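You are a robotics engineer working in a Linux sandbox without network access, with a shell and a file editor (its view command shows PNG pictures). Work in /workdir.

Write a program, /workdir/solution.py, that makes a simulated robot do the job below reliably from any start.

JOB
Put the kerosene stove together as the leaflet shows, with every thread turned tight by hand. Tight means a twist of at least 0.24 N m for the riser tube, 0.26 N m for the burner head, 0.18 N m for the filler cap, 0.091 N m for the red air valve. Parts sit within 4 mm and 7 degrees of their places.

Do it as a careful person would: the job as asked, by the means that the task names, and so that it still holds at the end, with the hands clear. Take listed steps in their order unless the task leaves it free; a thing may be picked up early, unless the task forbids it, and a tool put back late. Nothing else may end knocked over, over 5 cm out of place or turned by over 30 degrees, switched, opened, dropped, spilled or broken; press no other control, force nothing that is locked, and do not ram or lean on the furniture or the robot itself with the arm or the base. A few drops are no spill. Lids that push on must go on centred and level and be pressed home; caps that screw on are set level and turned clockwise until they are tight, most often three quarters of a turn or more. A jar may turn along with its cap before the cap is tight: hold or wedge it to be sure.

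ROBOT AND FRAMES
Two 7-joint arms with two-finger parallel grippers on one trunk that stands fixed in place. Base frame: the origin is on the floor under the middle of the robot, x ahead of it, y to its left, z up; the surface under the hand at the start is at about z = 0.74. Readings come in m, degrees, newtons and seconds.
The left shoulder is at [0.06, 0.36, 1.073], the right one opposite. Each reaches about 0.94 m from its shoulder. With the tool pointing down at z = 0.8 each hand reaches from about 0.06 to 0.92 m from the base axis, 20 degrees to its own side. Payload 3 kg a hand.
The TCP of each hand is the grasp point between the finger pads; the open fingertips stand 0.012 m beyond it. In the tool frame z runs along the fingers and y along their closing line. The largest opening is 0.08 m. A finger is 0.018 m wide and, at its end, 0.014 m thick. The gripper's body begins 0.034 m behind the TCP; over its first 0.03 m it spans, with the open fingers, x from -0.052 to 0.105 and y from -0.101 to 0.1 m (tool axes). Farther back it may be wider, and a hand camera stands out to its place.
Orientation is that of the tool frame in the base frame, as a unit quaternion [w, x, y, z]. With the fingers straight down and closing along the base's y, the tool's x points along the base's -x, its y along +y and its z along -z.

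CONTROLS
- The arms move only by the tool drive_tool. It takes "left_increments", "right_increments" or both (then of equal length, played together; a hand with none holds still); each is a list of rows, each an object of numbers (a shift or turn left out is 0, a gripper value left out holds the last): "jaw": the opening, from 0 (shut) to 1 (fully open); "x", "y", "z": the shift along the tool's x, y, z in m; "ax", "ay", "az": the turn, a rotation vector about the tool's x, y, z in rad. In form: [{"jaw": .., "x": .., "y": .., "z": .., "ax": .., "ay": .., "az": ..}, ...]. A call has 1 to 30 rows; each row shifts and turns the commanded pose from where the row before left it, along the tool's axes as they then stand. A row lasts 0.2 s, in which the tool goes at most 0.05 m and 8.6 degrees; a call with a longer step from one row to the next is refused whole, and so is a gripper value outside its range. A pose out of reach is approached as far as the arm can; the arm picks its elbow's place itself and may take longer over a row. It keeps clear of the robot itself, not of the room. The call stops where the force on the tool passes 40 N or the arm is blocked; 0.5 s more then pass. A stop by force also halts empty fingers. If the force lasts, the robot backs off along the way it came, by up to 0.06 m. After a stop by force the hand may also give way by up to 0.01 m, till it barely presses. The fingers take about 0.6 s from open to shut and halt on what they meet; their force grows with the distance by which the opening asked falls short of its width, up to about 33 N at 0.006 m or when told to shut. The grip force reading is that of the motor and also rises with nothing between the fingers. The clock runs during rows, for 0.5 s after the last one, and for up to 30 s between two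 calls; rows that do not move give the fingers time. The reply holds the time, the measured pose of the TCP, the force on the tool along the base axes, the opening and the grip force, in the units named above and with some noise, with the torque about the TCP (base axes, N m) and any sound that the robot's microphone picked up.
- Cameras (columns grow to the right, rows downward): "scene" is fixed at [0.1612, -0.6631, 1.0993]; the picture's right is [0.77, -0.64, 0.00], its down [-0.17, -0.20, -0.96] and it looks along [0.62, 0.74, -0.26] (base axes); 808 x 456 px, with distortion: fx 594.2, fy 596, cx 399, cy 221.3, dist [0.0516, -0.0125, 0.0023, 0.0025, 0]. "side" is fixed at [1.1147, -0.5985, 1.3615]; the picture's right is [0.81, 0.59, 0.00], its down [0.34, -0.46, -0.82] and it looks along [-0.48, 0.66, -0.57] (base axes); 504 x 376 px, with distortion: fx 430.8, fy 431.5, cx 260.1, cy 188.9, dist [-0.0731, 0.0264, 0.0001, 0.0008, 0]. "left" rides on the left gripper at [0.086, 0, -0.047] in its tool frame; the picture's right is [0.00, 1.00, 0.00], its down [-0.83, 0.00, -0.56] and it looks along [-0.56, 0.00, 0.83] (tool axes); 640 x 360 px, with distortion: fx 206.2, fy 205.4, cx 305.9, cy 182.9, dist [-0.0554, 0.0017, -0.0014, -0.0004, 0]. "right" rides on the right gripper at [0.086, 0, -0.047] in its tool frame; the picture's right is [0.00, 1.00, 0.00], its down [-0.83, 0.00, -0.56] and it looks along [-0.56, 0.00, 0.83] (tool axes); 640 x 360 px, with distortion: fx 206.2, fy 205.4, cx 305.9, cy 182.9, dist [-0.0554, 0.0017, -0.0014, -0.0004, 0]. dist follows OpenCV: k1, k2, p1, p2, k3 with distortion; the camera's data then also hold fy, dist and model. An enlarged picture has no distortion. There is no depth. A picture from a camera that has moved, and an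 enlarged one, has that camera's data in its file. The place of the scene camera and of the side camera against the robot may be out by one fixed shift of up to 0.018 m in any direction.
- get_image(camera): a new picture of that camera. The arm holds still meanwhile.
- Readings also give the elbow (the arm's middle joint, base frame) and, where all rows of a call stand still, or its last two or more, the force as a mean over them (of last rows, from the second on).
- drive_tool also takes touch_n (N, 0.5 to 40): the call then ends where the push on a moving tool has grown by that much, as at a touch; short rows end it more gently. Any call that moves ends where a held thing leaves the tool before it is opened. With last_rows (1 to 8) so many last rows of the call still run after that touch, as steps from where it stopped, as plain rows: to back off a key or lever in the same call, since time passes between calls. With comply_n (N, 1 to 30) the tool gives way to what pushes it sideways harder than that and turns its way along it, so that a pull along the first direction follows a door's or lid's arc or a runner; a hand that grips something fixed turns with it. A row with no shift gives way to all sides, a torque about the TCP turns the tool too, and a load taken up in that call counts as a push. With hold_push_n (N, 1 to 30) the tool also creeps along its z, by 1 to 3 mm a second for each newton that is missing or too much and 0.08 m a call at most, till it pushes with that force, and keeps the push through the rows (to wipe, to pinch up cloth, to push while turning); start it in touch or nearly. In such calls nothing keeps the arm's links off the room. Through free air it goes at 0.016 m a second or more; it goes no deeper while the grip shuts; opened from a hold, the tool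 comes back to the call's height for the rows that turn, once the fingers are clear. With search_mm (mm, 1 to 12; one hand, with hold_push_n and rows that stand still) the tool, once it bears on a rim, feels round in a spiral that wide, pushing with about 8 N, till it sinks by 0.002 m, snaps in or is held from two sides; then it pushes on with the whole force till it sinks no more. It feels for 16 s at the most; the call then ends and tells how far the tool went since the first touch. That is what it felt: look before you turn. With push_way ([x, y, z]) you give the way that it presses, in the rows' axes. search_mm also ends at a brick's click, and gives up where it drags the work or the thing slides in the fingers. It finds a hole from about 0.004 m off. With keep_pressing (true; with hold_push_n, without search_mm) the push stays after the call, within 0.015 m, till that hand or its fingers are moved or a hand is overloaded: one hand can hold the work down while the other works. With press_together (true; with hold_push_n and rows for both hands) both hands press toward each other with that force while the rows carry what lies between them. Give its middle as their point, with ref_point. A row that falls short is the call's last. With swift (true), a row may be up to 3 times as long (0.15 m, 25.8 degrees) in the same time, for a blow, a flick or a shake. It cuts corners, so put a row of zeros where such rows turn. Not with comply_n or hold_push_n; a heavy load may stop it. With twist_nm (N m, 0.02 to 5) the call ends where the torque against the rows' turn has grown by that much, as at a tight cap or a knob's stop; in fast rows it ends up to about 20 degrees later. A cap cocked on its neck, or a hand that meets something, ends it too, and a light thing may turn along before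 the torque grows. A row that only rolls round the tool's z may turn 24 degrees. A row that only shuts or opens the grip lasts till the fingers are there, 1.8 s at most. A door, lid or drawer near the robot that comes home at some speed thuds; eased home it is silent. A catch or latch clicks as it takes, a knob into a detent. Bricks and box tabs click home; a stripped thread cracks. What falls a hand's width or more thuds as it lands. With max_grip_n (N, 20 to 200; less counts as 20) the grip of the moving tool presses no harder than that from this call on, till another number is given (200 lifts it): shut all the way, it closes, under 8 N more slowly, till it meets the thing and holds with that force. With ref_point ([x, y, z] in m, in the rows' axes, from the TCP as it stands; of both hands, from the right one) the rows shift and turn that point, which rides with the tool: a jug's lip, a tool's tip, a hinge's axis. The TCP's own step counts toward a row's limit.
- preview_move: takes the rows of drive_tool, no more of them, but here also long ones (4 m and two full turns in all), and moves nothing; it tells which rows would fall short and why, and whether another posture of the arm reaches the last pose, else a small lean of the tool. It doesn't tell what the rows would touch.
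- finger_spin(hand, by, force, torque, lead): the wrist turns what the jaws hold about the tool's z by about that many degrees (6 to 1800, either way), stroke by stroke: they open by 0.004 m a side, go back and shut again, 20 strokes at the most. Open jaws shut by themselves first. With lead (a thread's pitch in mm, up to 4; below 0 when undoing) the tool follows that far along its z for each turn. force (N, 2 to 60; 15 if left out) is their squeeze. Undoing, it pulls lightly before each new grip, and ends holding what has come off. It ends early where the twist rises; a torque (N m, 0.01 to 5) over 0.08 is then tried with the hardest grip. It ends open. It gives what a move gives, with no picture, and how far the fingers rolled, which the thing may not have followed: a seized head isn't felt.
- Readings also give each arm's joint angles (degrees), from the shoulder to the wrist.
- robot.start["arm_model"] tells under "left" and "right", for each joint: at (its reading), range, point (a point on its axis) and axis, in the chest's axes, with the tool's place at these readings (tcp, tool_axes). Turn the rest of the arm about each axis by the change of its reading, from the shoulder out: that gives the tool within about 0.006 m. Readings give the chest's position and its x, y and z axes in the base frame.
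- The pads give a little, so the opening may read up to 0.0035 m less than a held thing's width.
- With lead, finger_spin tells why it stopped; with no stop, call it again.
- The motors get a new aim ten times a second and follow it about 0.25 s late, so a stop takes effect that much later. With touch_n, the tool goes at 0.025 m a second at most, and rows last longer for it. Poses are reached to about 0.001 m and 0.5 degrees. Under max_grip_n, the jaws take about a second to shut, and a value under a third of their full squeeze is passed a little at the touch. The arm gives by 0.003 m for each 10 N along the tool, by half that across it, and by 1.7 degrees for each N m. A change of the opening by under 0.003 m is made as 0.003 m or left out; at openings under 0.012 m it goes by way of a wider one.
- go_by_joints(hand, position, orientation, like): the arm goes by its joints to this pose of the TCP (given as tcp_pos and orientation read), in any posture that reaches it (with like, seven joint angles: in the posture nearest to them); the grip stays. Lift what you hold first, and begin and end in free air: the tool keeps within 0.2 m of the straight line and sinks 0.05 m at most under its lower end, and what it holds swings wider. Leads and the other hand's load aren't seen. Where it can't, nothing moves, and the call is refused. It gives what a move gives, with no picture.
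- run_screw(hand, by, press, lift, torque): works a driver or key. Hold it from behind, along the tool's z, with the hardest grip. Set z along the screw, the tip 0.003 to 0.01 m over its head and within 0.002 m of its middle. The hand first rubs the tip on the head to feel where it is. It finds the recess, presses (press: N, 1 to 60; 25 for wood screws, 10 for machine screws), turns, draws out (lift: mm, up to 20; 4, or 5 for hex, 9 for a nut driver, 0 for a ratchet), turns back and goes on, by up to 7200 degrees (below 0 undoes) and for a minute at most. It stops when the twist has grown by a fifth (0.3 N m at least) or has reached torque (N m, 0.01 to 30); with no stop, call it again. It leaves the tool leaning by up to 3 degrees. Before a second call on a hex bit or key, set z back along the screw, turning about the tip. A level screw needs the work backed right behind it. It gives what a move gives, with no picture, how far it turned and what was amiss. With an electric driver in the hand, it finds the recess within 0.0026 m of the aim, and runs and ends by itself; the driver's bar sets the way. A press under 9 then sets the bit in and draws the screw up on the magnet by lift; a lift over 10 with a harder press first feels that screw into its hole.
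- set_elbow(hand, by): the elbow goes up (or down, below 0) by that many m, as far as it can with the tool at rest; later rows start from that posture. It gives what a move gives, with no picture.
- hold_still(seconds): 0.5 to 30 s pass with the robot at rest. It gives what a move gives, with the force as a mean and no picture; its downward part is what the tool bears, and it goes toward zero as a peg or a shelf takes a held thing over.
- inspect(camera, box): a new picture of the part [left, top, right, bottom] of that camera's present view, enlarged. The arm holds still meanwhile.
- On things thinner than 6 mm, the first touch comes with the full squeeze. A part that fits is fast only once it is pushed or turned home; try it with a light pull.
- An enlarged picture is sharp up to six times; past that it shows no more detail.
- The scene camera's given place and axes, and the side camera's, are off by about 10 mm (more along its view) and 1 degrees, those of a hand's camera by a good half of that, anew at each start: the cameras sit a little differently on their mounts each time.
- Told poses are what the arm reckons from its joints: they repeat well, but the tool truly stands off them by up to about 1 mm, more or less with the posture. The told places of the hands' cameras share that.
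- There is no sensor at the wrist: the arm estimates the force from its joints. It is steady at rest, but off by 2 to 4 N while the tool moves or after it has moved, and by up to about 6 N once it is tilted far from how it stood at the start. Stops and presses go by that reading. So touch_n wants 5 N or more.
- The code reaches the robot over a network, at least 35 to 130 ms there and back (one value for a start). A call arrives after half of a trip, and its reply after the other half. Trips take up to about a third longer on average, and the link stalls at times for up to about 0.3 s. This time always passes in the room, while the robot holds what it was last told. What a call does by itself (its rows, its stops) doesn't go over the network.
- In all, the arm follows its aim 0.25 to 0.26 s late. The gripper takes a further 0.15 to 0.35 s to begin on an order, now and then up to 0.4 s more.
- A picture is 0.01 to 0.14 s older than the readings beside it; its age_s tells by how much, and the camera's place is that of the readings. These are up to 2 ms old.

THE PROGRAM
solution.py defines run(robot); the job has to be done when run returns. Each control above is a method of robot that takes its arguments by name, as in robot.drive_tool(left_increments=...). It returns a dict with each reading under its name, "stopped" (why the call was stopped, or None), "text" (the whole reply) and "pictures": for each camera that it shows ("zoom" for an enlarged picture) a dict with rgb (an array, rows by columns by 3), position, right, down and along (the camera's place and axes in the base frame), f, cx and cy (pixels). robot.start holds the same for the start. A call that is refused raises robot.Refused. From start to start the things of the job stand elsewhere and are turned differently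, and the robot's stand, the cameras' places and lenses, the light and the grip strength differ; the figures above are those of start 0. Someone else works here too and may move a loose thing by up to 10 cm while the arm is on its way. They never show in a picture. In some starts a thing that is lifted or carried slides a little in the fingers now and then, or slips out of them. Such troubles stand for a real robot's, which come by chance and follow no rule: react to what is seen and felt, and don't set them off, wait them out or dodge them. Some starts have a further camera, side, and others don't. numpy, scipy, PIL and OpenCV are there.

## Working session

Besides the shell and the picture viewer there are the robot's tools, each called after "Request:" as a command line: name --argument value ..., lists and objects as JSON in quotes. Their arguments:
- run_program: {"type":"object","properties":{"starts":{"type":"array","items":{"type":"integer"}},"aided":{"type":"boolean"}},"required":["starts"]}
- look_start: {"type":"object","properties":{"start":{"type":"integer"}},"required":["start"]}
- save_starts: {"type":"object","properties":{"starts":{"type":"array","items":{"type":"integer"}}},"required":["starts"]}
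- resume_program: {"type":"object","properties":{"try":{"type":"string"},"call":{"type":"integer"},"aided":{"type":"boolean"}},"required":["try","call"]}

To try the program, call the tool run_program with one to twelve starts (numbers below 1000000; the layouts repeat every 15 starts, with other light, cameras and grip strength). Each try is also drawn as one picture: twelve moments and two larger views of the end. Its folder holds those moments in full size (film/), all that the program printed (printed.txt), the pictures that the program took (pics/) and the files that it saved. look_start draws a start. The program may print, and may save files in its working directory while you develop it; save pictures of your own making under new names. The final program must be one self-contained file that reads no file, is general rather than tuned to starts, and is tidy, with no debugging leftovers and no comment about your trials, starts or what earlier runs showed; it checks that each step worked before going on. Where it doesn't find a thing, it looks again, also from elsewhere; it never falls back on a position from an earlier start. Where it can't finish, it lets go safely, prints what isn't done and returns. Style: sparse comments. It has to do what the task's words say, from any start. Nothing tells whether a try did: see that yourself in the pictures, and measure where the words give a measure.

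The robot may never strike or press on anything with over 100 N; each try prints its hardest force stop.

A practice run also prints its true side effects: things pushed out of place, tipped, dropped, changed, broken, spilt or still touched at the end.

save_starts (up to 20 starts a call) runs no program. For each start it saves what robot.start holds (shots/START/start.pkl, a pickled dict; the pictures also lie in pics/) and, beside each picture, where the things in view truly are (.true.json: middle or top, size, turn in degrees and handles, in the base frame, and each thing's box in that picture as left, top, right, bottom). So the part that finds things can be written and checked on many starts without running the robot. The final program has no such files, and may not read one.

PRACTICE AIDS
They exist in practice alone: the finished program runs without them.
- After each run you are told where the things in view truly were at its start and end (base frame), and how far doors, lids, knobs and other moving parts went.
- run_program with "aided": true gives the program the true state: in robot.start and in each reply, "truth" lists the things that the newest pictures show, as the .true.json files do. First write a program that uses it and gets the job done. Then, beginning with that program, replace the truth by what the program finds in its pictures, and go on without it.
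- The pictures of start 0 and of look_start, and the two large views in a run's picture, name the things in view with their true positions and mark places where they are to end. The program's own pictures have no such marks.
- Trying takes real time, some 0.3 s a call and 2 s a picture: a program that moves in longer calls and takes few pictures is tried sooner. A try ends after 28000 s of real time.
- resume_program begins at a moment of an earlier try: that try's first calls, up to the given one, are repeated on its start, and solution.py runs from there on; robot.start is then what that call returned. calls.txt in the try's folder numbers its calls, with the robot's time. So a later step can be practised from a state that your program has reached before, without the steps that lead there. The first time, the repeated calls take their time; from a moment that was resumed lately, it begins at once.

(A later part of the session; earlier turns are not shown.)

```bash
cd /workdir && cat src/h_plan.py
```

```text
# ---------------------------------------------------------------- choosing grasps and ways

TURNS = np.arange(24) * 15 * DEG
PAD_MIDDLE, PAD_HALF = 3.2 * MM, 7.8 * MM
STAND_OFF = 0.07
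PALM_SWEEP = 0.13  # how far from its axis a turning hand needs room
BERTHS = np.array([1, 2.5, 4.5, 9, 16, 26]) * MM
HAND = ((slice(0, 6), 4 * MM, 0), (slice(6, 11), 10 * MM, 2), (slice(11, 13), 14 * MM, 3))  # boxes, spacing of points, berth
MARGINS = np.concatenate([[BERTHS[berth]] * (boxes.stop - boxes.start) for boxes, _, berth in HAND])

Grasp = collections.namedtuple('Grasp', 'cost G width pitch kind')
Transfer = collections.namedtuple('Transfer', 'cost arm grasp source goal pick place', defaults=[None] * 6)
NO_TRANSFER = Transfer(np.inf)
FIST = Grasp(0, EYE, -12 * MM, 0, None)  # shut even when ajar


def ajar(width):
    return min(width + 12 * MM, FULL_OPENING)


def backing(T):
    """The way in which the open hand comes to a pose and leaves it."""
    return unit(EZ - T[..., :3, 2])


def over_table(tools, opening):
    """How far the hand is above the table, beyond its margins."""
    boxes, up = hand_boxes(opening), tools[..., 2, :3]
    lowest = up @ boxes.mean(2).T - np.abs(up) @ np.ptp(boxes, axis=2).T / 2
    return tools[..., 2, 3] - TABLE + (lowest - MARGINS).min(-1)


@functools.lru_cache(32)
def hand_points(opening):
    return [np.concatenate([block('grey', *box).cloud(step) for box in hand_boxes(opening)[boxes] / MM]) for boxes, step, _ in HAND]


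class Relief:
    """Height maps of the table with what is on it, widened by each of the berths."""
    CELL, CORNER, SHAPE = 2 * MM, (0.3, -0.9), (500, 900)

    def __init__(self, cloud):
        heights = np.full(self.SHAPE, TABLE, np.float32)
        np.maximum.at(heights.reshape(-1), self.cells(*cloud.T[:2]), cloud[:, 2].astype(np.float32))
        heights = cv2.morphologyEx(heights, cv2.MORPH_CLOSE, np.ones((7, 7), np.uint8))
        self.maps = [cv2.dilate(heights, disc(round(b / self.CELL))).ravel() + np.float32(b) for b in BERTHS]

    def cells(self, x, y):
        i, j = (np.clip(((v - c) / self.CELL).astype(np.int32), 0, n - 1) for v, c, n in zip((x, y), self.CORNER, self.SHAPE))
        return i * self.SHAPE[1] + j

    def gaps(self, poses, points, berths):
        """For each berth and pose, the least height of the points over the map."""
        x, y, z = np.float32(poses[:, :3]).transpose(1, 0, 2) @ np.float32(np.c_[points, np.ones(len(points))].T)
        cells = self.cells(x, y)
        return np.array([(z - self.maps[b][cells]).min(1) for b in berths])

    def hand_gap(self, tools, opening, berth=0):
        return np.min([self.gaps(tools, points, [max(least, berth)])[0]
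                       for points, (*_, least) in zip(hand_points(round(opening, 3)), HAND)], 0)

    def crowding(self, tools, opening):
        """A cost for how near the hand is to things; infinite where it touches."""
        cost = np.zeros(len(tools))
        for points, (*_, least) in zip(hand_points(round(opening, 3)), HAND):
            gaps = self.gaps(tools, points, range(least, least + 3))
            cost += np.where(gaps[0] < 0, np.inf, [0.3, 0.12] @ np.clip(-gaps[1:] / (3 * MM), 0, 1))
        return cost

    def forearm_gap(self, points, berth=4):
        return (points[..., 2] - self.maps[berth][self.cells(points[..., 0], points[..., 1])]).min(-1)


@functools.lru_cache(None)
def grasps(model, grips):
    """Ways to hold a thing, best first. G is the tool's pose in the thing's frame."""
    out = []
    for rank, (low, high, width, *place) in enumerate(grips):
        frame = spin(place[0] * DEG) @ pose([place[1] * MM, place[2] * MM, 0]) if place else EYE
        cloud = apply(inv(frame), model.cloud)
        boxes = hand_boxes(width * MM + 1.6 * MM) + np.r_[[0.5 * MM] * 6, MARGINS[6:]][:, None, None] * [-1, 1]
        line = np.linspace(low, high, int(high - low) * 2) * MM
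        most = {TANK: 10, BLOCK: 30, PAN_RING: 40}.get(model, 180)
        for pitch, e, h in itertools.product(np.arange(-most, most + 1, 10) * DEG, np.array([0, 3, -3, 5, -5, 7, -7, 8.6, -8.6]) * MM,
                                             np.arange(high + 8, max(low - 4, high - 32), -1.5) * MM):
            if e and not 25 * DEG < abs(pitch) < 155 * DEG:
                continue
            G = pose([e, 0, h], aimed(0, pitch))
            reach = np.abs((line[:, None] * EZ - G[:3, 3]) @ G[:3, :3]).max(1)
            length = (reach < PAD_HALF).sum() * 0.5
            G = G @ lift(-PAD_MIDDLE)
            if length < min(4, 0.7 * (high - low)):
                continue
            x, y, z = apply(inv(G), cloud).T
            if not any(((x > x0) & (x < x1) & (y > y0) & (y < y1) & (z > z0) & (z < z1)).any() for (x0, x1), (y0, y1), (z0, z1) in boxes):
                by_wings = model is VALVE and rank  # only upright fingers get down to the wings of the lying valve
                lean = 2.5 * abs(abs(pitch) - 85 * DEG) + 4 * (pitch > 0) if by_wings else abs(pitch)
                _, aside, ahead = apply(inv(G @ MOUNT), -0.04 * EZ)
                unseen = abs(aside) > 0.88 * ahead or model is LEG and pitch < -50 * DEG  # the seat, by the hand's camera
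                cost = (4 / length + 0.5 * (reach.min() / PAD_HALF) ** 2 + lean + 25 * abs(e) + 0.3 * rank * (not place)
                        + 3 * abs(h - high * MM) + 3 * unseen + 0.5 * norm(frame[:2, 3]) / (width * MM))
                out += [Grasp(cost, frame @ spin(a) @ G, width * MM, pitch, (rank, a, pitch)) for a in (0, np.pi)[:1 + bool(place)]]
    return sorted(out, key=lambda g: g.cost)


class Site:
    """Poses of a thing, to be taken from or put at. `way`: the direction in which it leaves them;
    `lean`: how far the hand may lean there."""

    def __init__(self, poses, relief, way=EZ, costs=0.0, lean=63 * DEG):
        self.poses, self.relief, self.way, self.lean = np.array(poses), relief, way, lean
        self.costs = costs + np.zeros(len(poses))
        self.rated = {}

    def off_table(self, some):
        """For each grasp and pose, whether the hand points down and clears the table."""
        tools, widths = self.poses @ np.array([g.G for g in some])[:, None], np.array([g.width for g in some])
        out = tools[..., 2, 2] < -np.cos(self.lean)
        for width in set(widths):
            out[widths == width] &= over_table(tools[widths == width], ajar(width)) > 0.7 * MM
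        return out

    def rate(self, arm, some):
        """For each grasp and pose, the cost of the arm's holding the thing there, and its posture."""
        new = [g for g in some if (arm, id(g)) not in self.rated]
        if new:
            tools = self.poses @ np.array([g.G for g in new])[:, None]
            costs = np.where(self.off_table(new) & arm.chain.may_reach(tools), self.costs, np.inf)
            for g, T, cost in zip(new, tools, costs):
                k = np.flatnonzero(np.isfinite(cost))
                cost[k] += self.relief.crowding(T[k], ajar(g.width))
                for ways in (backing(T), np.tile(self.way, (len(T), 1)))[:1 + (self.way[2] < 0.99)]:
                    for back in (0.025, STAND_OFF):
                        k = np.flatnonzero(np.isfinite(cost))
                        cost[k[self.relief.hand_gap(shifted(T[k], back * ways[k]), ajar(g.width)) < 0]] = np.inf
            q, free = np.zeros((*costs.shape, 7)), np.isfinite(costs)
            if free.any():
                q[free], ok = arm.chain.solve(tools[free])
                q_off, off = arm.chain.follow(shifted(tools[free], 0.04 * self.way), q[free], 8)
                forearm = np.concatenate([arm.chain.forearm(q[free]), arm.chain.forearm(q_off)], 1)
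                ok &= off & (self.relief.forearm_gap(forearm) > 0)
                close = self.relief.forearm_gap(forearm, 5) < 0
                costs[free] += np.where(ok, 0.5 * arm.chain.strain(q[free]) + 0.6 * close, np.inf)
            self.rated.update({(arm, id(g)): rating for g, rating in zip(new, zip(costs, q))})
        return [np.array(column) for column in zip(*(self.rated[arm, id(g)] for g in some))]


def spun(thing, aside=np.zeros(3)):
    """The poses in which a thing looks just as it does."""
    T = shifted(thing.T, aside + EZ * max(thing.sunk, 0))
    if thing.model.folds:
        return [T]
    return [T @ spin(heading(T[2, :2]) * (abs(T[2, 2]) < 0.95) + a) for a in TURNS]


def shortlist(thing, *sites):
    """Of each kind of grasp that clears the table at the sites, the best one and the shallowest one."""
    kinds, some = collections.defaultdict(list), grasps(thing.model, thing.grips)
    for site in sites:
        some = list(itertools.compress(some, site.off_table(some).any(1))) if some else []
    for g in some:
        kinds[g.kind].append(g)
    depth = lambda g: g.G[:3, 3] @ g.G[:3, 2] + 4 * MM * g.cost
    return list({id(g): g for kind in kinds.values() for g in (kind[0], min(kind, key=depth))}.values())


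def transfers(arms, thing, source, goal=None):
    """For each of the source's poses, the cheapest way to take the thing from there to the goal; NO_TRANSFER if none."""
    best, listed = [NO_TRANSFER] * len(source.poses), shortlist(thing, source, goal or source)
    for arm in arms if listed else ():
        some = list(itertools.compress(listed, np.isfinite(source.rate(arm, listed)[0]).any(1)))
        if some:
            (picks, q_pick), (places, q_place) = source.rate(arm, some), (goal or source).rate(arm, some)
            costs = picks + ([g.cost for g in some] + places.min(1) + thing.doubts(arm, some))[:, None]
            for i, k in enumerate(costs.argmin(0)):
                j = places[k].argmin()
                if costs[k, i] < best[i].cost:
                    best[i] = Transfer(costs[k, i], arm, some[k], source.poses[i], (goal or source).poses[j], q_pick[k, i], q_place[k, j])
    return best


def cheapest(options):
    """The option of the least cost, or None."""
    return min((o for o in options if o and np.isfinite(o.cost)), key=lambda o: o.cost, default=None)


def room_for(transfer):
    """Points that the hand and the forearm pass in taking a thing."""
    T = transfer.source @ transfer.grasp.G
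    points = np.concatenate([apply(T, np.concatenate(hand_points(ajar(transfer.grasp.width)))),
                             transfer.arm.chain.forearm(transfer.pick[None])[0]])
    return underside(np.concatenate([points + backing(T) * back for back in (0, 0.025, STAND_OFF)]))


def underside(points):
    points = points[points[:, 2].argsort()]
    return points[np.unique(np.round(points[:, :2] / (7 * MM)), axis=0, return_index=True)[1]]


def resting(thing, rest, spot, tilt=0.0):
    """Poses in which the thing stands at the spot, or from which it drops into that rest; in pairs that look alike."""
    poses = [rot(EX * tilt) @ rest[:3, :3] @ rot(EZ * (a + (not thing.model.folds) * np.pi / 2)) for a in (0, np.pi)]
    poses = [pose(-R @ thing.model.centre * [1, 1, 0] - EZ * (thing.model.cloud @ R[2]).min(), R) for R in poses]
    return [pose(spot) @ spin(a) @ T for a in TURNS for T in poses]


def scrapes(tree, poses, model):
    """Whether a thing that passes through the poses comes close to the tree's points, and closer than it was."""
    points = sparse(model) @ poses[:, :3, :3].transpose(0, 2, 1) + poses[:, None, :3, 3]
    gaps = tree.query(points, distance_upper_bound=9 * MM)[0].min(1)
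    return gaps.min() < gaps[0] - 2 * MM


def pushed(thing, point, way, count=8):
    """The poses that a thing passes when a point of it is pushed that way over the table."""
    poses, step = [thing.T], way / count
    for k in range(count):
        lever = (point + k * step - apply(poses[-1], thing.model.centre)) * [1, 1, 0]
        turn = np.cross(lever, step) / (0.36 * thing.model.radius ** 2 + lever @ lever)
        poses.append(shifted(turned(poses[-1], turn, point + k * step), step))
    return np.array(poses)


def way_gaps(arm, a, b, relief, load, berth):
    """The least gap at each point of the way from posture a to b. `load`: points of what the hand holds."""
    count = int(np.abs((b - a) * [1, 1, 1, 1, 0.5, 0.5, 0.25]).max() / (0.6 * DEG)) + 2
    q = np.linspace(a, b, count)
    tools = arm.chain.forward(q)[0]
    return np.min([relief.hand_gap(tools, arm.opening, berth), relief.gaps(tools, load, [berth])[0],
                   relief.forearm_gap(arm.chain.forearm(q))], 0)


def raised(arm, q, level, relief, load):
    """A posture about over q at that level, with a free way between them; q itself if there is none."""
    T = arm.chain.forward(q[None])[0][0]
    inward = unit((arm.chain.shoulder - T[:3, 3]) * [1, 1, 0])
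    asides = [inward * d for d in (0, 0.02, 0.05, 0.09)] + [bearing(a) * 0.04 for a in TURNS[::3]]
    goals = np.array([shifted(T, EZ * (level - T[2, 3]) + aside) for aside in asides])
    found, ok = arm.chain.follow(goals, np.tile(q, (len(goals), 1)))
    for top in found[ok]:
        gaps = way_gaps(arm, q, top, relief, load, 0)
        if gaps.min() > min(gaps[0] - 2 * MM, 0):
            return top
    return q


def route(arm, q, relief, load):
    """Postures that lead to q: up, across and down, no higher than need be."""
    level = arm.chain.forward(np.array([arm.q, q]))[0][:, 2, 3].max()
    for berth, rise in itertools.product((4, 2), (0, 0.025, 0.05, 0.08, 0.12, 0.17, 0.23, 0.3)):
        a, b = (raised(arm, end, level + rise, relief, load) for end in (arm.q, q))
        if way_gaps(arm, a, b, relief, load, berth).min() > 0:
            return [a, b, q]
    raise Mishap('there is no free way for the arm')
```

```bash
cd /workdir && cat src/j_order.py
```

```text
# ---------------------------------------------------------------- making room

# seat: the part's pose on the tank; depth: how far it goes on or in; travel: how much of that a thread takes;
# twist: the torque that the thread has to stand: more than counts as tight, less than turns the tank along
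Step = collections.namedtuple('Step', 'part seat depth travel twist', defaults=[0.0, 0.0])


def leaflet_steps(w):
    return [
        Step(w.strainer, NECK @ lift(-14 * MM), 14 * MM),
        Step(w.filler_cap, NECK @ lift(-11.2 * MM), 20 * MM, 4.6 * MM, 0.26),
        Step(w.valve, NECK @ lift(12.8 * MM), 8 * MM, 2.8 * MM, 0.2),
        Step(w.plunger, PUMP @ lift(-32 * MM), 32 * MM),
        Step(w.riser, BOSS, 11 * MM, 4.9 * MM, 0.28),
        Step(w.cup, BOSS @ lift(26.2 * MM), 15 * MM),
        Step(w.burner, BOSS @ lift(29.1 * MM), 12 * MM, 3.8 * MM, 0.3),
        Step(w.inner_cap, BOSS @ lift(79.1 * MM), 10 * MM),
        Step(w.outer_cap, BOSS @ lift(73.1 * MM), 21 * MM),
        Step(w.guard, BOSS @ lift(62.1 * MM), 38 * MM),
        *(Step(leg, socket @ lift(-28 * MM), 28 * MM) for leg, socket in zip(w.legs, SOCKETS)),
        Step(w.ring, lift(201.5 * MM), 9 * MM),
    ]


def levelled(T):
    return pose([*T[:2, 3], TABLE]) @ spin(heading(T[:3, 0]))


class Workshop(Cell):
    """Brings parts within reach, and moves aside what is in the hand's way."""

    def __init__(self, robot):
        super().__init__(robot)
        self.steps = {step.part: step for step in leaflet_steps(self.world)}
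        self.block_home = None
        self.fetched = collections.Counter()  # how often each part was to be fetched from behind the tank

    def seat(self, step):
        if self.world.tank.T is None:
            raise Mishap('the tank has moved')
        return self.world.tank.T @ step.seat

    def seat_site(self, step, relief):
        seat = self.seat(step) @ lift(step.travel)
        return Site([seat @ spin(a) for a in TURNS[::8 if step.part is self.world.ring else 1]], relief, seat[:3, 2], lean=95 * DEG)

    def foreseen(self, part, *skip):
        """The relief as it will be when the part's turn comes."""
        earlier = list(itertools.takewhile(lambda t: t is not part, self.steps))
        stove = [apply(self.seat(self.steps[t]), t.model.cloud) for t in earlier]
        return Relief(np.concatenate([self.world.cloud(part, *earlier, *skip), *stove]))

    def pick(self, part, relief, goal=None, aside=np.zeros(3)):
        return cheapest(transfers(self.arms.values(), part, Site(spun(part, aside), relief), goal))

    def shut_in(self, part, *ignored):
        """Whether the stove will keep the hands from the part, should either stand a little off its measured place."""
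        relief = self.foreseen(part, *ignored)
        asides = [np.zeros(3)] if part.base else [bearing(a * DEG) * 0.012 for a in (0, 120, 240)]
        return not all(self.pick(part, relief, aside=aside) for aside in asides)

    def spots(self, thing, room, count=12):
        """Free places on the table, the handiest first."""
        world, radius = self.world, thing.model.radius
        cloud = np.r_[world.cloud(thing), room[room[:, 2] < TABLE + 2 * radius + 0.03], self.block_way()]
        points = grid([0.2, 0.6, 0], 0.015) + [0.72, 0, TABLE]
        gap, tall_gap = (cKDTree(c[:, :2]).query(points[:, :2])[0] for c in (cloud, cloud[cloud[:, 2] > TABLE + 0.05]))
        inset = world.inset(points) - radius
        far = np.sort([np.maximum(norm(points[:, :2] - a.chain.shoulder[:2]) - 0.73, 0) for a in self.arms.values()], 0)
        cost = (3 * np.maximum(0.05 + radius - gap, 0) + 1.5 * np.maximum(0.14 - tall_gap, 0) + 3 * np.maximum(0.05 - inset, 0)
                + 3 * far[0] + 0.25 * np.minimum(far[1], 0.15) + 0.15 * norm(points - thing.middle))
        cost[(gap < radius + 0.012) | (inset < 0.015)] = np.inf
        for _ in range(count):
            if np.isfinite(cost.min()):
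                yield points[cost.argmin()]
                cost[norm(points - points[cost.argmin()]) < 0.06] = np.inf

    def relay(self, part, room=np.zeros((0, 3))):
        """Puts the part elsewhere on the table, as well placed for its step as can be."""
        arms, now, later = self.arms.values(), Relief(self.world.cloud(part)), self.foreseen(part)
        source, seat = Site(spun(part), now), self.seat_site(self.steps[part], later)
        options = []
        for spot, rest in itertools.product(self.spots(part, room), part.rests):
            tipping = part.model.tipping if rest[2, 2] > 0.99 else 45 * DEG
            if rest[2, 2] < min(part.T[2, 2], 0) - 0.3 or tipping < 5 * DEG:
                continue
            onward = np.array([t.cost for t in transfers(arms, part, Site(resting(part, rest, spot), later), seat)])
            alike = len(onward) if rest[2, 2] > 0.99 and not part.model.folds else 2
            onward = np.minimum(onward.reshape(-1, alike).min(1).repeat(alike), 12 - 2 * rest[2, 2])
            tilts = [t for t in np.array([0, 10, -10, 20, -20]) * DEG
                     if not t or abs(t) < tipping / 2 and abs(rest[2, 2] - part.T[2, 2]) > 0.2]
            goal = Site([T for t in tilts for T in resting(part, rest, spot, t)], now,
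                        costs=np.concatenate([onward + 3 * abs(t) for t in tilts]))
            options.append(cheapest(transfers(arms, part, source, goal)))
            if sum(bool(o) and o.cost < 9 for o in options) >= 3:
                break
        transfer = cheapest(options)
        if not transfer:
            raise Cornered(f'there is no place to put the {part.name}')
        self.pick_up(part, transfer)
        self.set_down(transfer.goal, transfer.place)

    def put_away(self):
        """Lays what the hand holds on the table."""
        part, grasp = self.held, self.grasp._replace(G=inv(self.grip))
        relief, spots = Relief(self.world.cloud(part)), list(self.spots(part, np.zeros((0, 3)), 6))
        for drop, tilt in itertools.product(np.array([0, 5, 15, 30]) * MM, np.array([0, 10, -10, 20, -20, 35, -35]) * DEG):
            rests = [r for r in part.rests if r[2, 2] < 0.99 or part.model.tipping > max(2 * abs(tilt), 5 * DEG)]
            poses = [T for spot in spots for rest in rests for T in resting(part, rest, spot + EZ * drop, tilt)]
            if poses:
                costs, q = Site(poses, relief, costs=np.array([1 - T[2, 2] for T in poses])).rate(self.arm, [grasp])
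                if np.isfinite(costs.min()):
                    return self.set_down(poses[costs.argmin()], q[0, costs.argmin()])
        raise Mishap(f'there is no place to put the {part.name}')

    def make_way(self, part, room=np.zeros((0, 3)), depth=0):
        """Moves aside whatever keeps the hands from the part, and keeps it out of `room` too."""
        world = self.world
        if self.pick(part, Relief(world.cloud(part))):
            return
        small = sorted((t for t in world.known(part) if t in self.steps and not t.base), key=lambda t: -norm(t.middle - part.middle))
        big = [world.block] + [world.tank] * (not world.guard.fitted and (world.handle is world.burner or not world.cup.fitted))
        blockers = [t for t in big + small if t in world.known(part, part.base) and norm(t.middle - part.middle) < 0.45]
        pick = lambda ignored: self.pick(part, Relief(world.cloud(part, *world.group(*ignored))))
        transfer = depth < 2 and pick(blockers)
        if not transfer:
            raise Cornered(f'the {part.name} cannot be reached')
        for thing in list(blockers):
            harder = pick([t for t in blockers if t is not thing])
            if harder:
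                transfer = harder
                blockers.remove(thing)
        dbg('make way', part.name, [t.name for t in blockers])  #D
        room = np.r_[room, room_for(transfer)]
        for thing in reversed(blockers):
            if thing in big:
                self.shift(thing, room, part)
            else:
                self.make_way(thing, room, depth + 1)
                self.relay(thing, room)

    def plan_push(self, part):
        """How shut fingers best push the part into the open; the source and the goal are the tool's poses."""
        world, model, cloud = self.world, part.model, self.world.cloud(part)
        relief, whole = Relief(cloud), Relief(world.cloud())
        tree, tall = cKDTree(cloud), cKDTree(cloud[cloud[:, 2] > TABLE + 0.05, :2])
        outline, pushes = cKDTree(apply(part.T, model.cloud) * [1, 1, 0]), []
        for point, way in itertools.product(underside(outline.data), map(bearing, TURNS)):
            if outline.query(point - 0.02 * way)[0] > 0.015:
                poses = pushed(part, point, 0.06 * way)
                end = apply(poses[-1], sparse(model))
                if world.inset(end).min() > 0.02 and not scrapes(tree, poses, model):
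                    far = min(norm(end[:, :2] - a.chain.shoulder[:2]).mean() for a in self.arms.values())
                    pushes.append((2 * max(far - 0.75, 0) - np.minimum(tall.query(end[:, :2])[0], 0.13).mean(), point, way))
        hands = np.array([pose(R=aimed(a, pitch * DEG)) for a in TURNS for pitch in (0, -25, 25, 45, 60)])
        hands = shifted(hands, (MM - part.sunk - over_table(hands, 0))[:, None] * EZ - hands[:, :3, 2] * [8 * MM, 8 * MM, 0])
        for _, point, way in sorted(pushes, key=lambda p: p[0]):
            tools = shifted(hands, point - 0.026 * way)
            for ahead, heights in ((0, whole), (0.025, relief), (0.05, relief), (0.075, relief)):
                tools = tools[heights.hand_gap(shifted(tools, ahead * way), 0) > 0] if len(tools) else tools
            options = []
            for arm in self.arms.values() if len(tools) else ():
                costs, q = Site(tools, whole, costs=1 + tools[:, 2, 2]).rate(arm, [FIST])
                ends = shifted(tools, 0.075 * way)
                costs = np.where(arm.chain.follow(ends, q[0], 8)[1], costs[0], np.inf)
                options += [Transfer(*option) for option in zip(costs, [arm] * len(ends), [FIST] * len(ends), tools, ends, q[0])]
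            if cheapest(options):
                return cheapest(options)
        return None

    def nudge(self, part):
        """Pushes a part that no grasp gets at away from what is near it."""
        self.look_at(apply(part.T, part.model.corners), part)
        self.look_again(part)
        push = self.plan_push(part)
        try:
            if not push:
                raise Mishap(f'the {part.name} cannot be reached')
            dbg('nudge', part.name, push.arm.side, push.source[:3, 3] / MM, push.goal[:3, 3] / MM, round(np.arccos(-push.source[2, 2]) / DEG))  #D
            arm, back = push.arm, backing(push.source)
            self.use(arm)
            arm.jaw(0)
            self.reach(shifted(push.source, back * STAND_OFF), push.pick)
            if not arm.move(push.source, 5 * MM, touch_n=7):
                arm.move(push.goal, 4 * MM, touch_n=8)
                arm.move(shifted(arm.T, 0.15 * (push.source - arm.T)[:3, 3]), 4 * MM)
            arm.move(shifted(arm.T, back * STAND_OFF), 0.01)
        finally:
            part.dropped = True
            self.world.forget(part)

    @contextlib.contextmanager
    def nudging(self, part):
        try:
            yield
        except Cornered as mishap:
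            print(f'Mishap: {mishap}.')
            self.survey([part])
            self.nudge(part)

    def unfit(self, poses):
        """How far each of the tank's poses is from one in which it stands firm with its threads and sockets in reach."""
        points = np.array([T[:3, 3] for T in (BOSS, NECK, PUMP @ lift(0.03), *SOCKETS)])
        points = points @ poses[:, :3, :3].transpose(0, 2, 1) + poses[:, None, :3, 3]
        far = np.min([norm(points[..., :2] - a.chain.shoulder[:2]) for a in self.arms.values()], 0)
        beyond = far - [0.775, 0.775, 0.81, 0.85, 0.85, 0.85]
        return np.maximum(beyond.max(1), (0.012 - self.world.inset(points[:, 3:])).max(1))

    def block_way(self):
        """Points on the table that the block passes on its way home."""
        if self.block_home is None or self.world.block.T is None:
            return np.zeros((0, 3))
        foot = BLOCK.cloud[BLOCK.cloud[:, 2] < MM]
        return underside(np.concatenate([apply(T, foot) for T in between(self.world.block.T, self.block_home, 8)]))

    def shift(self, thing, room=np.zeros((0, 3)), spare=None, home=None):
        """Drags the tank or the block out of `room`, or home. Parts in its way are moved first, except the one to spare."""
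        self.survey([thing, self.world.block])
        world, group, start = self.world, self.world.group(thing), levelled(thing.T)
        around, reach, turns = (start, 0.3, (0, -15, 15, -35, 35)) if home is None else (home, 0.016, (0, -8, 8))
        handle = world.handle if thing is world.tank else None
        turns = turns[:1] if handle else turns  # a turn might undo its thread
        goals = np.concatenate([shifted([around @ spin(a * DEG)] * len(shifts), shifts)
                                for shifts in [grid([0.7 * reach, reach, 0], min(reach, 0.015))] for a in turns])
        costs = norm((goals - around)[:, :3, 3]) + 0.06 * norm((goals - around)[:, :3, 0])
        if thing is world.tank:
            costs += 0.6 * np.abs(goals[:, 1, 3]) + 1.5 * np.maximum(0.15 - world.inset(goals[:, :3, 3]), 0)
            legs = apply(world.block.T if self.block_home is None else self.block_home, [T[:3, 3] for T in SLOTS])
            costs += 0.3 * (cKDTree(legs[:, :2]).query((goals @ NECK)[:, :2, 3])[0] < PALM_SWEEP + 0.015)
            costs[self.unfit(goals) > -0.01] = np.inf
            room = np.r_[room, self.block_way()]
        else:
            costs += 4 * np.maximum(0.02 - np.min([world.inset(goals @ [x, 0, 0, 1]) for x in (-0.1, 0.1)], 0), 0)
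        body = np.concatenate([apply(start @ inv(thing.T) @ t.T, t.model.cloud) for t in group])
        shape, tree = Relief(body), cKDTree(body)

        def hits(poses, points, berth):
            points = np.maximum(points, [-np.inf, -np.inf, TABLE + BERTHS[berth] + MM])
            return shape.gaps(start @ inv(poses), points, [berth])[0] < 0 if len(points) else np.zeros(len(poses), bool)

        def brushes(way):
            return spare is not None and spare not in group and scrapes(tree, start @ inv(way) @ spare.T, spare.model)

        loose = [t for t in world.known(spare) if t in self.steps and not t.base]
        fixed, feet = underside(world.cloud(*group, *loose, spare)), [underside(apply(t.T, t.model.cloud)) for t in loose]
        usable = np.flatnonzero(np.isfinite(costs))
        usable = usable[~hits(goals[usable], np.r_[room, fixed], 4 if home is None else 2)]
        options = []
        for k in usable[costs[usable].argsort()][:900:1 + len(usable) // 900]:
            way = between(start, goals[k], int(norm(apply(goals[k] - start, thing.model.corners)).max() / 0.01) + 1)
            if not hits(way[1:], fixed, 2).any() and not brushes(way):
                met = [t for t, foot in zip(loose, feet) if hits(way[1:], foot, 2).any() or hits(way[-1:], foot, 4).any()]
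                options.append((costs[k] + 0.2 * len(met), k, way, met))
        for _, k, way, met in sorted(options, key=lambda o: o[:2])[:120:3]:
            relief = Relief(world.cloud(*group, *met))
            source = Site([thing.T], Relief(world.cloud(thing, handle, *met)))
            transfer = cheapest(transfers(self.arms.values(), thing, source, Site(way[-1:], relief)))
            if transfer and relief.hand_gap(way @ transfer.grasp.G, transfer.grasp.width + 2 * MM).min() > -MM:
                break
        else:
            raise Cornered(f'the {thing.name} cannot be moved aside')
        dbg('shift', thing.name, start[:2, 3] / MM, way[-1][:2, 3] / MM, round(heading((inv(start) @ way[-1])[:3, 0]) / DEG), [t.name for t in met])  #D
        swept = underside(np.concatenate([apply(T, thing.model.cloud) for T in way]))
        for part in met:
            self.make_way(part, np.r_[room, swept], 1)
            self.relay(part, np.r_[room, swept])
        if thing is world.block and self.block_home is None:
            self.block_home = start
        self.drag(thing, transfer)

    def return_block(self):
        block = self.world.block
        if self.block_home is not None:
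            self.survey([block])
            astray = inv(self.block_home) @ block.T
            if norm(astray[:2, 3]) > 0.035 or abs(heading(astray[:3, 0])) > 20 * DEG:
                self.shift(block, home=self.block_home)

    def study_tank(self):
        tank = self.world.tank
        self.survey([tank])
        self.look_at(apply(tank.T, [T[:3, 3] for T in (NECK, PUMP, BOSS)]), tank)
        self.look_again(tank)
        T, edges = best_third(self.portrait(tank), TANK, tank.T, [2 * MM] * 3 + [0.02] * 3, self.world.solids(tank))
        dbg('study', round(edges, 2), round(heading((inv(tank.T) @ T)[:3, 0]) / DEG), T[:3, 3] / MM, round(np.arccos(T[2, 2]) / DEG, 1))  #D
        tank.T = T

    def prepare(self):
        """While the tank is still bare: stands it within reach, and fetches the parts that the stove would shut in."""
        world = self.world
        self.study_tank()
        for _ in range(14):
            self.survey([world.tank])
            loose = [t for t in world.known() if t in self.steps]
            part = next((t for t in loose if self.fetched[t] < 3 and self.shut_in(t, world.block, *loose)), None)
            if self.unfit(world.tank.T[None])[0] > 0 or not world.tank.T[2, 2] > np.cos(2.5 * DEG):
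                self.shift(world.tank)
            elif part:
                self.fetched[part] += 1
                with self.nudging(part):
                    self.make_way(part)
                    self.relay(part)
                self.return_block()
            else:
                return
```

```bash
cd /workdir && cat src/k_job.py src/b_models.py
```

```text
# ---------------------------------------------------------------- the job

PROUD = 2.8 * MM  # a part that stands higher than this is put on anew


class Job(Workshop):
    def __init__(self, robot):
        super().__init__(robot)
        self.finished = set()

    def fetch(self, step):
        """Takes the part so that it can go straight to its seat."""
        part, world = step.part, self.world
        for _ in range(6):
            self.survey([part, world.tank])
            relief, seat = Relief(world.cloud(part)), self.seat(step)
            transfer = self.pick(part, relief, self.seat_site(step, relief))
            if transfer and norm(part.T[:3, 3] - seat[:3, 3]) < step.depth + 5 * MM and part.T[:3, 2] @ seat[:3, 2] > 0.95:
                self.take(part, transfer)
                self.withdraw(seat[:3, 2] * 0.04)
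                return transfer
            if transfer:
                self.pick_up(part, transfer)
                return transfer
            with self.nudging(part):
                if self.pick(part, relief):
                    self.relay(part)
                else:
                    self.make_way(part)
        raise Mishap(f'the {part.name} cannot be brought to its seat')

    def find_tank(self, step, dragged=False):
        """Measures the tank from close by. `dragged`: it may have turned along with the step's part."""
        world, part, tank = self.world, step.part, self.world.tank
        points = apply(self.seat(step), [EZ * step.depth, EZ * 0])
        views = [self.picture(points, max(norm(part.model.corners[:, :2]).max(), 0.016) + 4 * MM), self.glance()]
        if norm(self.seat(step)[:3, 3] - points[1]) > 5 * MM:
            raise Mishap('the tank has moved')
        stove, others = world.stove(part), world.solids(*set(world.group(tank)) - {part})
        reach, slack = [4 * MM, 4 * MM, 0], [4 * MM, 4 * MM, 1 * MM, 0.004, 0.004, 0.05]
        T, edges = locate(views, stove, [levelled(tank.T)], reach, slack, others)
        if dragged:
            swung = [turned(T, -EZ * a, points[1]) for a in np.arange(3, 46, 3) * DEG]
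            other, other_edges = locate(views[1:], stove, swung, reach, slack, others)
            dbg('dragged?', round(other_edges, 2), round(refine(views[1:], stove, T, slack, others)[1], 2), rotvec(other[:3, :3] @ T[:3, :3].T)[2] / DEG)  #D
            if other_edges > refine(views[1:], stove, T, slack, others)[1] + 0.02:
                T, edges = refine(views, stove, other, slack, others)
        dbg('tank', round(edges, 2), (T - tank.T)[:3, 3] / MM, rotvec(T[:3, :3] @ tank.T[:3, :3].T) / DEG, T[:3, 3] / MM, view=(views[0], [(stove, T)], others))  #D
        if edges < 0.22:
            world.forget(tank)
            raise Mishap('the tank has moved')
        tank.T = T

    def hover(self, step, goal, near):
        self.reach(goal @ lift(step.depth + 0.03) @ inv(self.grip), near)

    def aim(self, step):
        """The tool's pose with the held part on its seat."""
        part, grip = step.part, self.grip
        self.measure_grip()
        if norm(apply(self.grip - grip, part.model.centre)) > 6 * MM or angle_between(self.grip[:3, 2], grip[:3, 2]) > 8 * DEG:
            site = self.seat_site(step, Relief(self.world.cloud(part)))
            costs, q = site.rate(self.arm, [self.grasp._replace(G=inv(self.grip))])
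            if np.isinf(costs.min()):
                raise Slip(f'the {part.name} has slid too far in the fingers')
            self.hover(step, site.poses[costs.argmin()], q[0, costs.argmin()])
            self.measure_grip()
        self.find_tank(step)
        seat = self.seat(step) @ lift(step.travel)
        R = rot(swing(part.T[:3, 2], seat[:3, 2])) @ part.T[:3, :3]
        if part is self.world.ring:
            R = R @ rot(EZ * wrap(heading(R.T @ seat[:3, 0]), 2 * np.pi / 3))
        return pose(seat[:3, 3], R) @ inv(self.grip)

    def insert(self, step, goal, retried):
        """Puts the held part on its seat, or on the start of its thread. False if it doesn't go there."""
        arm, axis, foot = self.arm, (goal @ self.grip)[:3, 2], self.grip[:3, 3]
        way, half = (-axis @ goal[:3, :3]).tolist(), (step.depth - step.travel) / 2
        short = lambda: apply(arm.T - goal, foot) @ axis
        above = shifted(goal, axis * (2 * half + 3 * MM))
        self.move(above, 0.01, about=foot)
        arm.settle(above, 0.25 * MM, foot)
        dbg('above', apply(arm.T - above, foot) / MM, arm.read('ft_force'))  #D
        if step.part is self.world.valve:  # a push would tip it out of the grip on its wings
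            arm.move(shifted(goal, axis * MM), 0.5 * MM, touch_n=5, wait=2)
            dbg('inserted', round(short() / MM, 1), apply(arm.T - goal, foot) / MM, arm.read('ft_force'))  #D
            return self.loosened() or short() < (3.2 if retried else 1.9) * MM
        arm.move(shifted(goal, -axis * 6 * MM), 1.2 * MM, touch_n=7)
        arm.drive(pause(3))
        dbg('inserted', round(short() / MM, 1), apply(arm.T - goal, foot) / MM, arm.read('ft_force'))  #D
        if short() > (5 if step.part is self.world.strainer else 2.5) * MM and not self.loosened():
            arm.drive(pause(2), hold_push_n=10, search_mm=3, push_way=way)
            dbg('searched', round(short() / MM, 1), apply(arm.T - goal, foot) / MM, arm.read('ft_force'), arm.readings['text'].split('clock')[0])  #D
        if 2 * MM < short() < half and not step.travel and step.part is not self.world.strainer:
            arm.drive(pause(6), hold_push_n=20, push_way=way)
            arm.drive(pause(2), hold_push_n=3, push_way=way)
            dbg('pressed', round(short() / MM, 1), arm.read('ft_force'))  #D
        return self.loosened() or -3.5 * MM < short() < half

    def inspect_fit(self, step):
        """Measures the part on its seat. Returns its pose in the seat's frame, or None if it is not to be seen there."""
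        part, seat = step.part, self.seat(step)
        part.base, part.local = self.world.tank, step.seat @ lift(step.travel / 2)
        view, others = self.portrait(part, 8 * MM), self.world.solids(part)
        guesses = [part.T @ spin(a) for a in (TURNS[:12] if part is self.world.valve else [0])]
        fit = lambda aside: locate([view], part.model, guesses, [aside, aside, 9 * MM],
                                   [0.5 * MM, 0.5 * MM, 5 * MM, 0.02, 0.02, 0.1], others, seat[:3, :3])
        T, edges = fit(0)
        if edges < 0.33:
            T, edges = max((T, edges + 0.03), fit(3 * MM), key=lambda f: f[1])
        local, colours = inv(seat) @ T, colour_fit(view, part.model, T, others)[1]
        dbg('fitted', part.name, round(edges, 2), round(colours, 2), local[:3, 3] / MM, round(angle_between(seat[:3, 2], T[:3, 2]) / DEG, 1), view=(view, [(part.model, T)], others))  #D
        part.local = step.seat @ lift(local[2, 3]) @ spin(heading(local[:3, 0]))
        return local if edges > 0.28 and colours > 0.2 else None

    def check_fit(self, step):
        local = self.inspect_fit(step)
        if local is None or local[2, 3] > step.travel + PROUD:
            raise Mishap(f'the {step.part.name} is not to be seen down on its seat')
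        return local

    def review(self, step):
        """Looks from a fresh side whether the part is on its seat."""
        part, world = step.part, self.world
        self.survey([world.tank])
        self.look_at(apply(self.seat(step), part.model.corners), part)
        self.find_tank(step)
        local = self.inspect_fit(step)
        if local is None:
            part.dropped = True
            world.forget(part)
        elif local[2, 3] > step.travel + PROUD:
            part.attach(None)

    def place(self, step):
        part = step.part
        transfer = self.fetch(step)
        self.hover(step, transfer.goal, transfer.place)
        for attempt in range(3):
            goal = self.aim(step)
            axis = (goal @ self.grip)[:3, 2]
            if self.insert(step, goal, attempt > 0):
                break
            self.withdraw(axis * (step.depth + 0.03 - (self.arm.T - goal)[:3, 3] @ axis))
        else:
            raise Mishap(f'the {part.name} does not go onto its seat')
        self.let_go(transfer.grasp.width, axis)
        part.attach(self.world.tank)

    def plan_strokes(self, step):
        """The arm, grasp, posture and first pose for turning a part, and the angle of a stroke."""
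        part, valve = step.part, step.part is self.world.valve
        site = Site([spun_like(self.seat(step), part.T) @ spin(a) for a in TURNS], Relief(self.world.cloud(part)))
        some = [g for g in grasps(part.model, part.grips) if g.kind == (0, 0, 0)][:10]
        for count in (12,) if valve else (12, 9, 6, 4, 2):
            options = []
            for arm in self.arms.values():
                for grasp, cost, q in zip(some, *site.rate(arm, some)):
                    jumps = np.where(np.abs(q - np.roll(q, 1, 0)).max(1) > 40 * DEG, np.inf, 0)
                    worst = np.max([cost] + [np.roll(cost, k + 1) + np.roll(jumps, k) for k in range(count)], 0)
                    k = worst[::12].argmin() * 12 if valve else worst.argmin()
                    options.append(Transfer(worst[k] + grasp.cost + 0.3 * (arm is not self.arm), arm, grasp, site.poses[k], pick=q[k]))
            if cheapest(options):
                return cheapest(options), count * 15 * DEG
        raise Cornered(f'there is no room to turn the {part.name}')

    def twist(self, axis, angle, rate, **options):
        """Turns the hand clockwise about a point. Returns how far it went, and whether the twist stopped it."""
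        arm, start = self.arm, self.arm.T
        about, count = apply(inv(start), axis), int(angle / rate) + 1
        step = turned(start, -EZ * angle / count, axis)
        stopped = arm.drive(rows_to(start, step, 0.01, np.pi, about) * count, **options)
        went = wrap(heading(start[:3, 0]) - heading(arm.T[:3, 0]) - angle / 2) + angle / 2
        dbg('twist', round(went / DEG), round((arm.T - start)[2, 3] / MM, 1), arm.read('ft_force'), arm.read('wrist_torque')[2], round(arm.opening / MM, 1), stopped and stopped[:70])  #D
        if stopped and 'torque' not in stopped:
            raise Mishap(f'the arm was stopped: {stopped}')
        return went, bool(stopped)

    def turn_home(self, step, axis, stroke):
        """One stroke with the part in the grip. True once the part stands against the full twist time after time."""
        arm, stalls, stopped = self.arm, 0, False
        while stalls < 3 and stroke > (0 if stopped else 10 * DEG):
            if stopped:
                arm.jaw(arm.opening + 4 * MM)
                arm.jaw(0)
                went, stopped = self.twist(axis, 12 * DEG, 1.5 * DEG, twist_nm=step.twist)
                stalls = stalls + 1 if stopped and went < 5 * DEG else 0
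            else:
                went, stopped = self.twist(axis, stroke, 6 * DEG, twist_nm=step.twist, hold_push_n=6)
            stroke -= max(went, DEG)
        if stalls == 3 and step.part is not self.world.valve:
            self.twist(axis, 10 * DEG, 1.5 * DEG, hold_push_n=6)  # as hard as the pads hold
        return stalls == 3

    def tighten(self, step):
        part, valve = step.part, step.part is self.world.valve
        try:
            plan, stroke = self.plan_strokes(step)
        except Cornered:
            self.shift(self.world.block, round_patch(PALM_SWEEP) + apply(self.seat(step), 0.02 * EZ))
            plan, stroke = self.plan_strokes(step)
        arm, grasp = plan.arm, plan.grasp
        dbg('tighten', part.name, arm.side, round(plan.cost, 2), round(stroke / DEG), grasp.G[:3, 3] / MM)  #D
        self.use(arm)
        self.reach(shifted(plan.source @ grasp.G, EZ * 0.045), plan.pick)
        wide, yaw = ajar(0.028 if valve else grasp.width), heading(plan.source[:3, 0])
        stalled, at_seat = False, 0.0
        arm.jaw(wide)
        try:
            for k in range(int(8 * 2 * np.pi / stroke)):
                self.find_tank(step, dragged=stalled or at_seat > 0)
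                local = self.check_fit(step)
                at_seat += stroke * (local[2, 3] < 1.2 * MM)
                slipping = at_seat > 800 * DEG and not valve  # the pads slip before the twist stops the hand
                if (stalled or slipping) and local[2, 3] < 1.5 * MM:
                    return
                T = self.seat(step) @ local
                start = pose(T[:3, 3]) @ spin(yaw + valve * wrap(heading(T[:3, 0]) - yaw, np.pi))
                if k:
                    arm.settle(start @ grasp.G, 0.5 * MM)
                    arm.jaw(0)
                else:
                    self.close_on(part, grasp, start @ grasp.G)
                stalled = self.turn_home(step, T[:3, 3], stroke)
                arm.jaw(wide)
                back = (heading(start[:3, 0]) - heading((arm.T @ inv(grasp.G))[:3, 0]) + 0.2) % (2 * np.pi) - 0.2
                count = int(abs(back) / (20 * DEG)) + 1
                self.check(arm.drive([{'z': -4 * MM}] + [{'az': -back / count}] * count))
        finally:
            arm.jaw(wide)
            arm.move(shifted(arm.T, EZ * 0.05), 0.015)
        raise Mishap(f'the {part.name} does not come tight')

    def persist(self, task, *arguments, tries=9):
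        """Does the task, and begins it anew after a mishap. False if it never works."""
        bumped = False
        while tries > 0:
            try:
                if bumped:
                    self.survey([], 4)
                if self.held:
                    self.put_away()
                task(*arguments)
                return True
            except Mishap as mishap:
                print(f'Mishap: {mishap}.')
                dbg('MISHAP', mishap)  #D
                tries -= 0.25 if isinstance(mishap, Slip) else 1
                bumped = isinstance(mishap, Bump)
        return False

    def carry_out(self, step):
        part = step.part
        if part.fitted or part.T is None and part in self.unseen:
            self.review(step)
        if not part.fitted:
            self.place(step)
        if step.twist:
            self.tighten(step)
        else:
            self.check_fit(step)
        part.local = spun_like(step.seat, part.local)
        self.finished.add(part)
        if part in (self.world.riser, self.world.burner):
            self.world.hold_tank_by(part)

    def work(self):
        for arm in self.arms.values():
            self.persist(arm.calibrate, tries=3)
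        self.persist(self.survey, self.world.things, 4, tries=2)
        self.persist(self.prepare)
        for step in self.steps.values():
            self.persist(self.return_block, tries=1)
            if not self.persist(self.carry_out, step):
                break
        if not self.persist(self.return_block, tries=3):
            print('The block is not back in its place.')
        self.persist(self.park, tries=3)


def run(robot):
    job = Job(robot)
    job.work()
    undone = [part.name for part in job.steps if part not in job.finished]
    print('Not done: ' + ', '.join(undone) + '.' if undone else 'The stove is put together.')


# ---------------------------------------------------------------- the stove and the hand (mm)

TABLE = 0.74
SOCKETS = [pose(bearing(a * DEG) * 88.2 * MM) @ lift(75.6 * MM) for a in (30, 150, 270)]
NECK = pose(bearing(210 * DEG) * 54.2 * MM) @ lift(100.7 * MM)
PUMP = spin(330 * DEG) @ pose([83.4 * MM, 0, 111.1 * MM], rot(EY * 40 * DEG))
BOSS = lift(88.8 * MM)


def mouth(outer, inner, depth):
    return [(outer, -0.6), (outer - 0.6, 0), (inner, 0), (inner, -depth), (0, -depth)]


def capped(radius, height, bevel):
    return [(radius, height - bevel), (radius - bevel, height)]


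TANK = Model(
    Lathe('brass', [(0, 14), (75, 14), (77.7, 14.7), (79.3, 16.4), (79.9, 19), (79.9, 58.2), (79.2, 60.9), (77.4, 63.2),
                    (74.9, 64.9), (68, 69), (60, 72.8), (45, 76.6), (30, 79.6), (13, 81.3), (0, 81.5)]),
    Lathe('brass', [(0, -10), (14, -10), (14, 0), (4.55, 0), *capped(4.55, 10.9, 0.9), (0, 10.9)], BOSS),
    Lathe('brass', [(0, -35), (11.45, -35), *mouth(11.45, 7.66, 22)], NECK),
    Lathe('brass', [(0, -60), (10.4, -60), *mouth(10.4, 7.25, 38)], PUMP),
    *(Lathe('brass', [(0, -75.6), (9.6, -75.6), (9.6, -71.6), (8.45, -66.6), *mouth(8.45, 4.72, 28)], T) for T in SOCKETS),
    folds=1)
STRAINER = Model(
    Lathe('gauze', [(0, 0), (7.05, 0), (7.05, 14), (0, 14)]),
    Lathe('gauze', [(0, 14), (10.5, 14), (10.5, 23), (7.5, 23), (7.5, 22.9), (0, 22.9)]))
FILLER_CAP = Model(
    Lathe('brass', [(12, 0), (16.35, 0), *capped(16.35, 24, 1.5), (2.35, 24), *capped(2.35, 32, 0.7), (0, 32), (0, 20), (12, 20)]))
VALVE = Model(
    Lathe('red', [(2.8, 0), (5.8, 0), (5.8, 9), (2.8, 9)]),
    *(Convex('red', [(x, y, z) for y in (-1.75, 1.75) for x, z in ((4, 0.4), (13.8, 8.8), (13.9, 13), (9.1, 15.7), (4, 6.6))],
             spin(a)) for a in (0, np.pi)),
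    folds=2)
PLUNGER = Model(
    Lathe('brown', [(0, 0), (5.3, 0), (6.85, 1.5), (6.85, 32), (0, 32)]),
    Lathe('brass', [(0, 32), (12, 32), (12, 40.1), (2.45, 40.1), (2.45, 50), (0, 50)]),
    Lathe('black', [(0, 50), (6.5, 50), (9.45, 52.2), (9.45, 61.8), (7, 65.1), (0, 65.1)]))
RISER = Model(
    Lathe('brass', [(5.1, 0), (12.2, 0), (12.9, 0.7), (12.9, 14.4), (12.3, 14.8), (12.9, 15.2), (12.9, 26.2), (3.9, 26.2),
                    *capped(3.9, 41.2, 1), (0, 41.2), (0, 14), (5.1, 14)]))
SPIRIT_CUP = Model(Lathe('copper', [(4.6, 0), (25.1, 0), (25.1, 12), (22.5, 12), (22.5, 2.9), (4.6, 2.9)]))
BURNER = Model(
    Lathe('brown', [(4.5, 0), (9.3, 0), (9.3, 30), (29.1, 30), (29.1, 33), (23.55, 33), *capped(23.55, 44, 1.5), (15.5, 44),
                    *capped(15.5, 50, 1.5), (0, 50), (0, 14), (4.5, 14)]),
    Lathe('brass', [(0, 50), (6.1, 50), *capped(6.1, 60, 1.2), (0, 60)]))
INNER_CAP = Model(Lathe('steel', [(6.8, 0), (10.5, 0), *capped(10.5, 15.1, 1.5), (0, 15.1), (0, 12), (6.8, 12)]))
OUTER_CAP = Model(Lathe('black', [(16.3, 0), (19.7, 0), *capped(19.7, 27, 1.55), (0, 27), (0, 24), (16.3, 24)]))
WIND_GUARD = Model(Lathe('blue', [(25.2, 0), (28.7, 0), *capped(28.7, 33.9, 0.6), (25.2, 33.9)]))
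LEG = Model(
    Lathe('steel', [(0, 0), (4.6, 0), (4.6, 146), (7.5, 149.8), (7.5, 153), (2.96, 153), (2.96, 158), (0.9, 162), (0, 162)]))
PAN_RING = Model(
    Lathe('black', [(60.1, 0), (78.1, 0), (78.1, 9.6), (60.1, 9.6)]),
    *(Lathe('black', [(4.3, 0), (12.9, 0), (12.9, 9.5), (4.3, 9.5)], pose(T[:3, 3] * [1, 1, 0])) for T in SOCKETS),
    *(block('black', (36.5, 76), (-2.9, 2.9), (2.3, 14.6), spin(a * DEG)) for a in (90, 210, 330)),
    folds=3)
SLOTS = [pose([x * MM, 0, 7 * MM]) for x in (-100, -55, -10)]
BLOCK = Model(
    block('wood', (-125, 125), (-30, 30), (0, 26.5)),
    *(Lathe('black', [(0, 26.4), (r, 26.4), (r, 26.6), (0, 26.6)], pose(EX * x * MM)) for x, r in ((35, 7.5), (92, 10.3))),
    folds=1)
LEAFLET = Model(
    Convex('paper', [(x, y, z) for y in (-210, 210) for x, z in ((0, 1.5), (2, 0), (191, 265), (193, 263.5))]),
    Convex('paper', [(x, y, z) for y in (-145, 145) for x, z in ((8, 0), (185, 0), (185, 2), (8, 2))]),
    folds=1)


def fingers(opening):
    """Both fingers in the tool's frame."""
    sections = ([(8.76, -6.57, 0, 9.41), (8.76, 8.42, 0, 9.41), (7.63, 9.55, 0, 9.41)],
                [(8.79, -6.57, 9.41, 14.44), (8.79, 8.42, 9.41, 14.18), (7.66, 9.55, 9.41, 14.18)],
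                [(8.87, -6.57, 7.71, 15.4), (10.69, -27, 19.48, 27.21)])
    return Model(*(Convex('black', [(s * x, y, z) for x, z, *ys in section for y in ys for s in (-1, 1)],
                          pose([0.92 * MM, 0, 0.2 * MM]) @ spin(a) @ pose(EY * opening / 2))
                   for section in sections for a in (0, np.pi)), folds=1)


# boxes round the hand, as x, y and z spans in the tool's frame
PALM = [((-23, 23), (-102, 102), (-60, -34)), ((-32, 32), (-104, 104), (-122, -60)), ((-53, -30), (-22, 22), (-83, -46))]
CAMERA_AND_WRIST = [((72, 107), (-14, 14), (-84, -48)), ((20, 80), (-7, 7), (-104, -64)),
                    ((-27, 27), (-98, 98), (-158, -114)), ((-42, 42), (-42, 42), (-290, -114))]


def hand_boxes(opening):
    half = opening / 2 / MM
    finger = [((-9, 9), (half, half + 15), (-6, 12.5)), ((-10, 10), (half + 6, half + 21), (-17, -6)),
              ((-11, 11), (half + 12, half + 28), (-34, -17))]
    return np.array([*finger, *((x, (-y[1], -y[0]), z) for x, y, z in finger), *PALM, *CAMERA_AND_WRIST]) * MM


@functools.lru_cache(8)
def hand_in_view(opening):
    """What of the hand hides things from its own camera."""
    return Model(*fingers(opening).solids, *(block('grey', *b) for b in [*hand_boxes(opening)[[2, 5]] / MM, PALM[0]]))
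```

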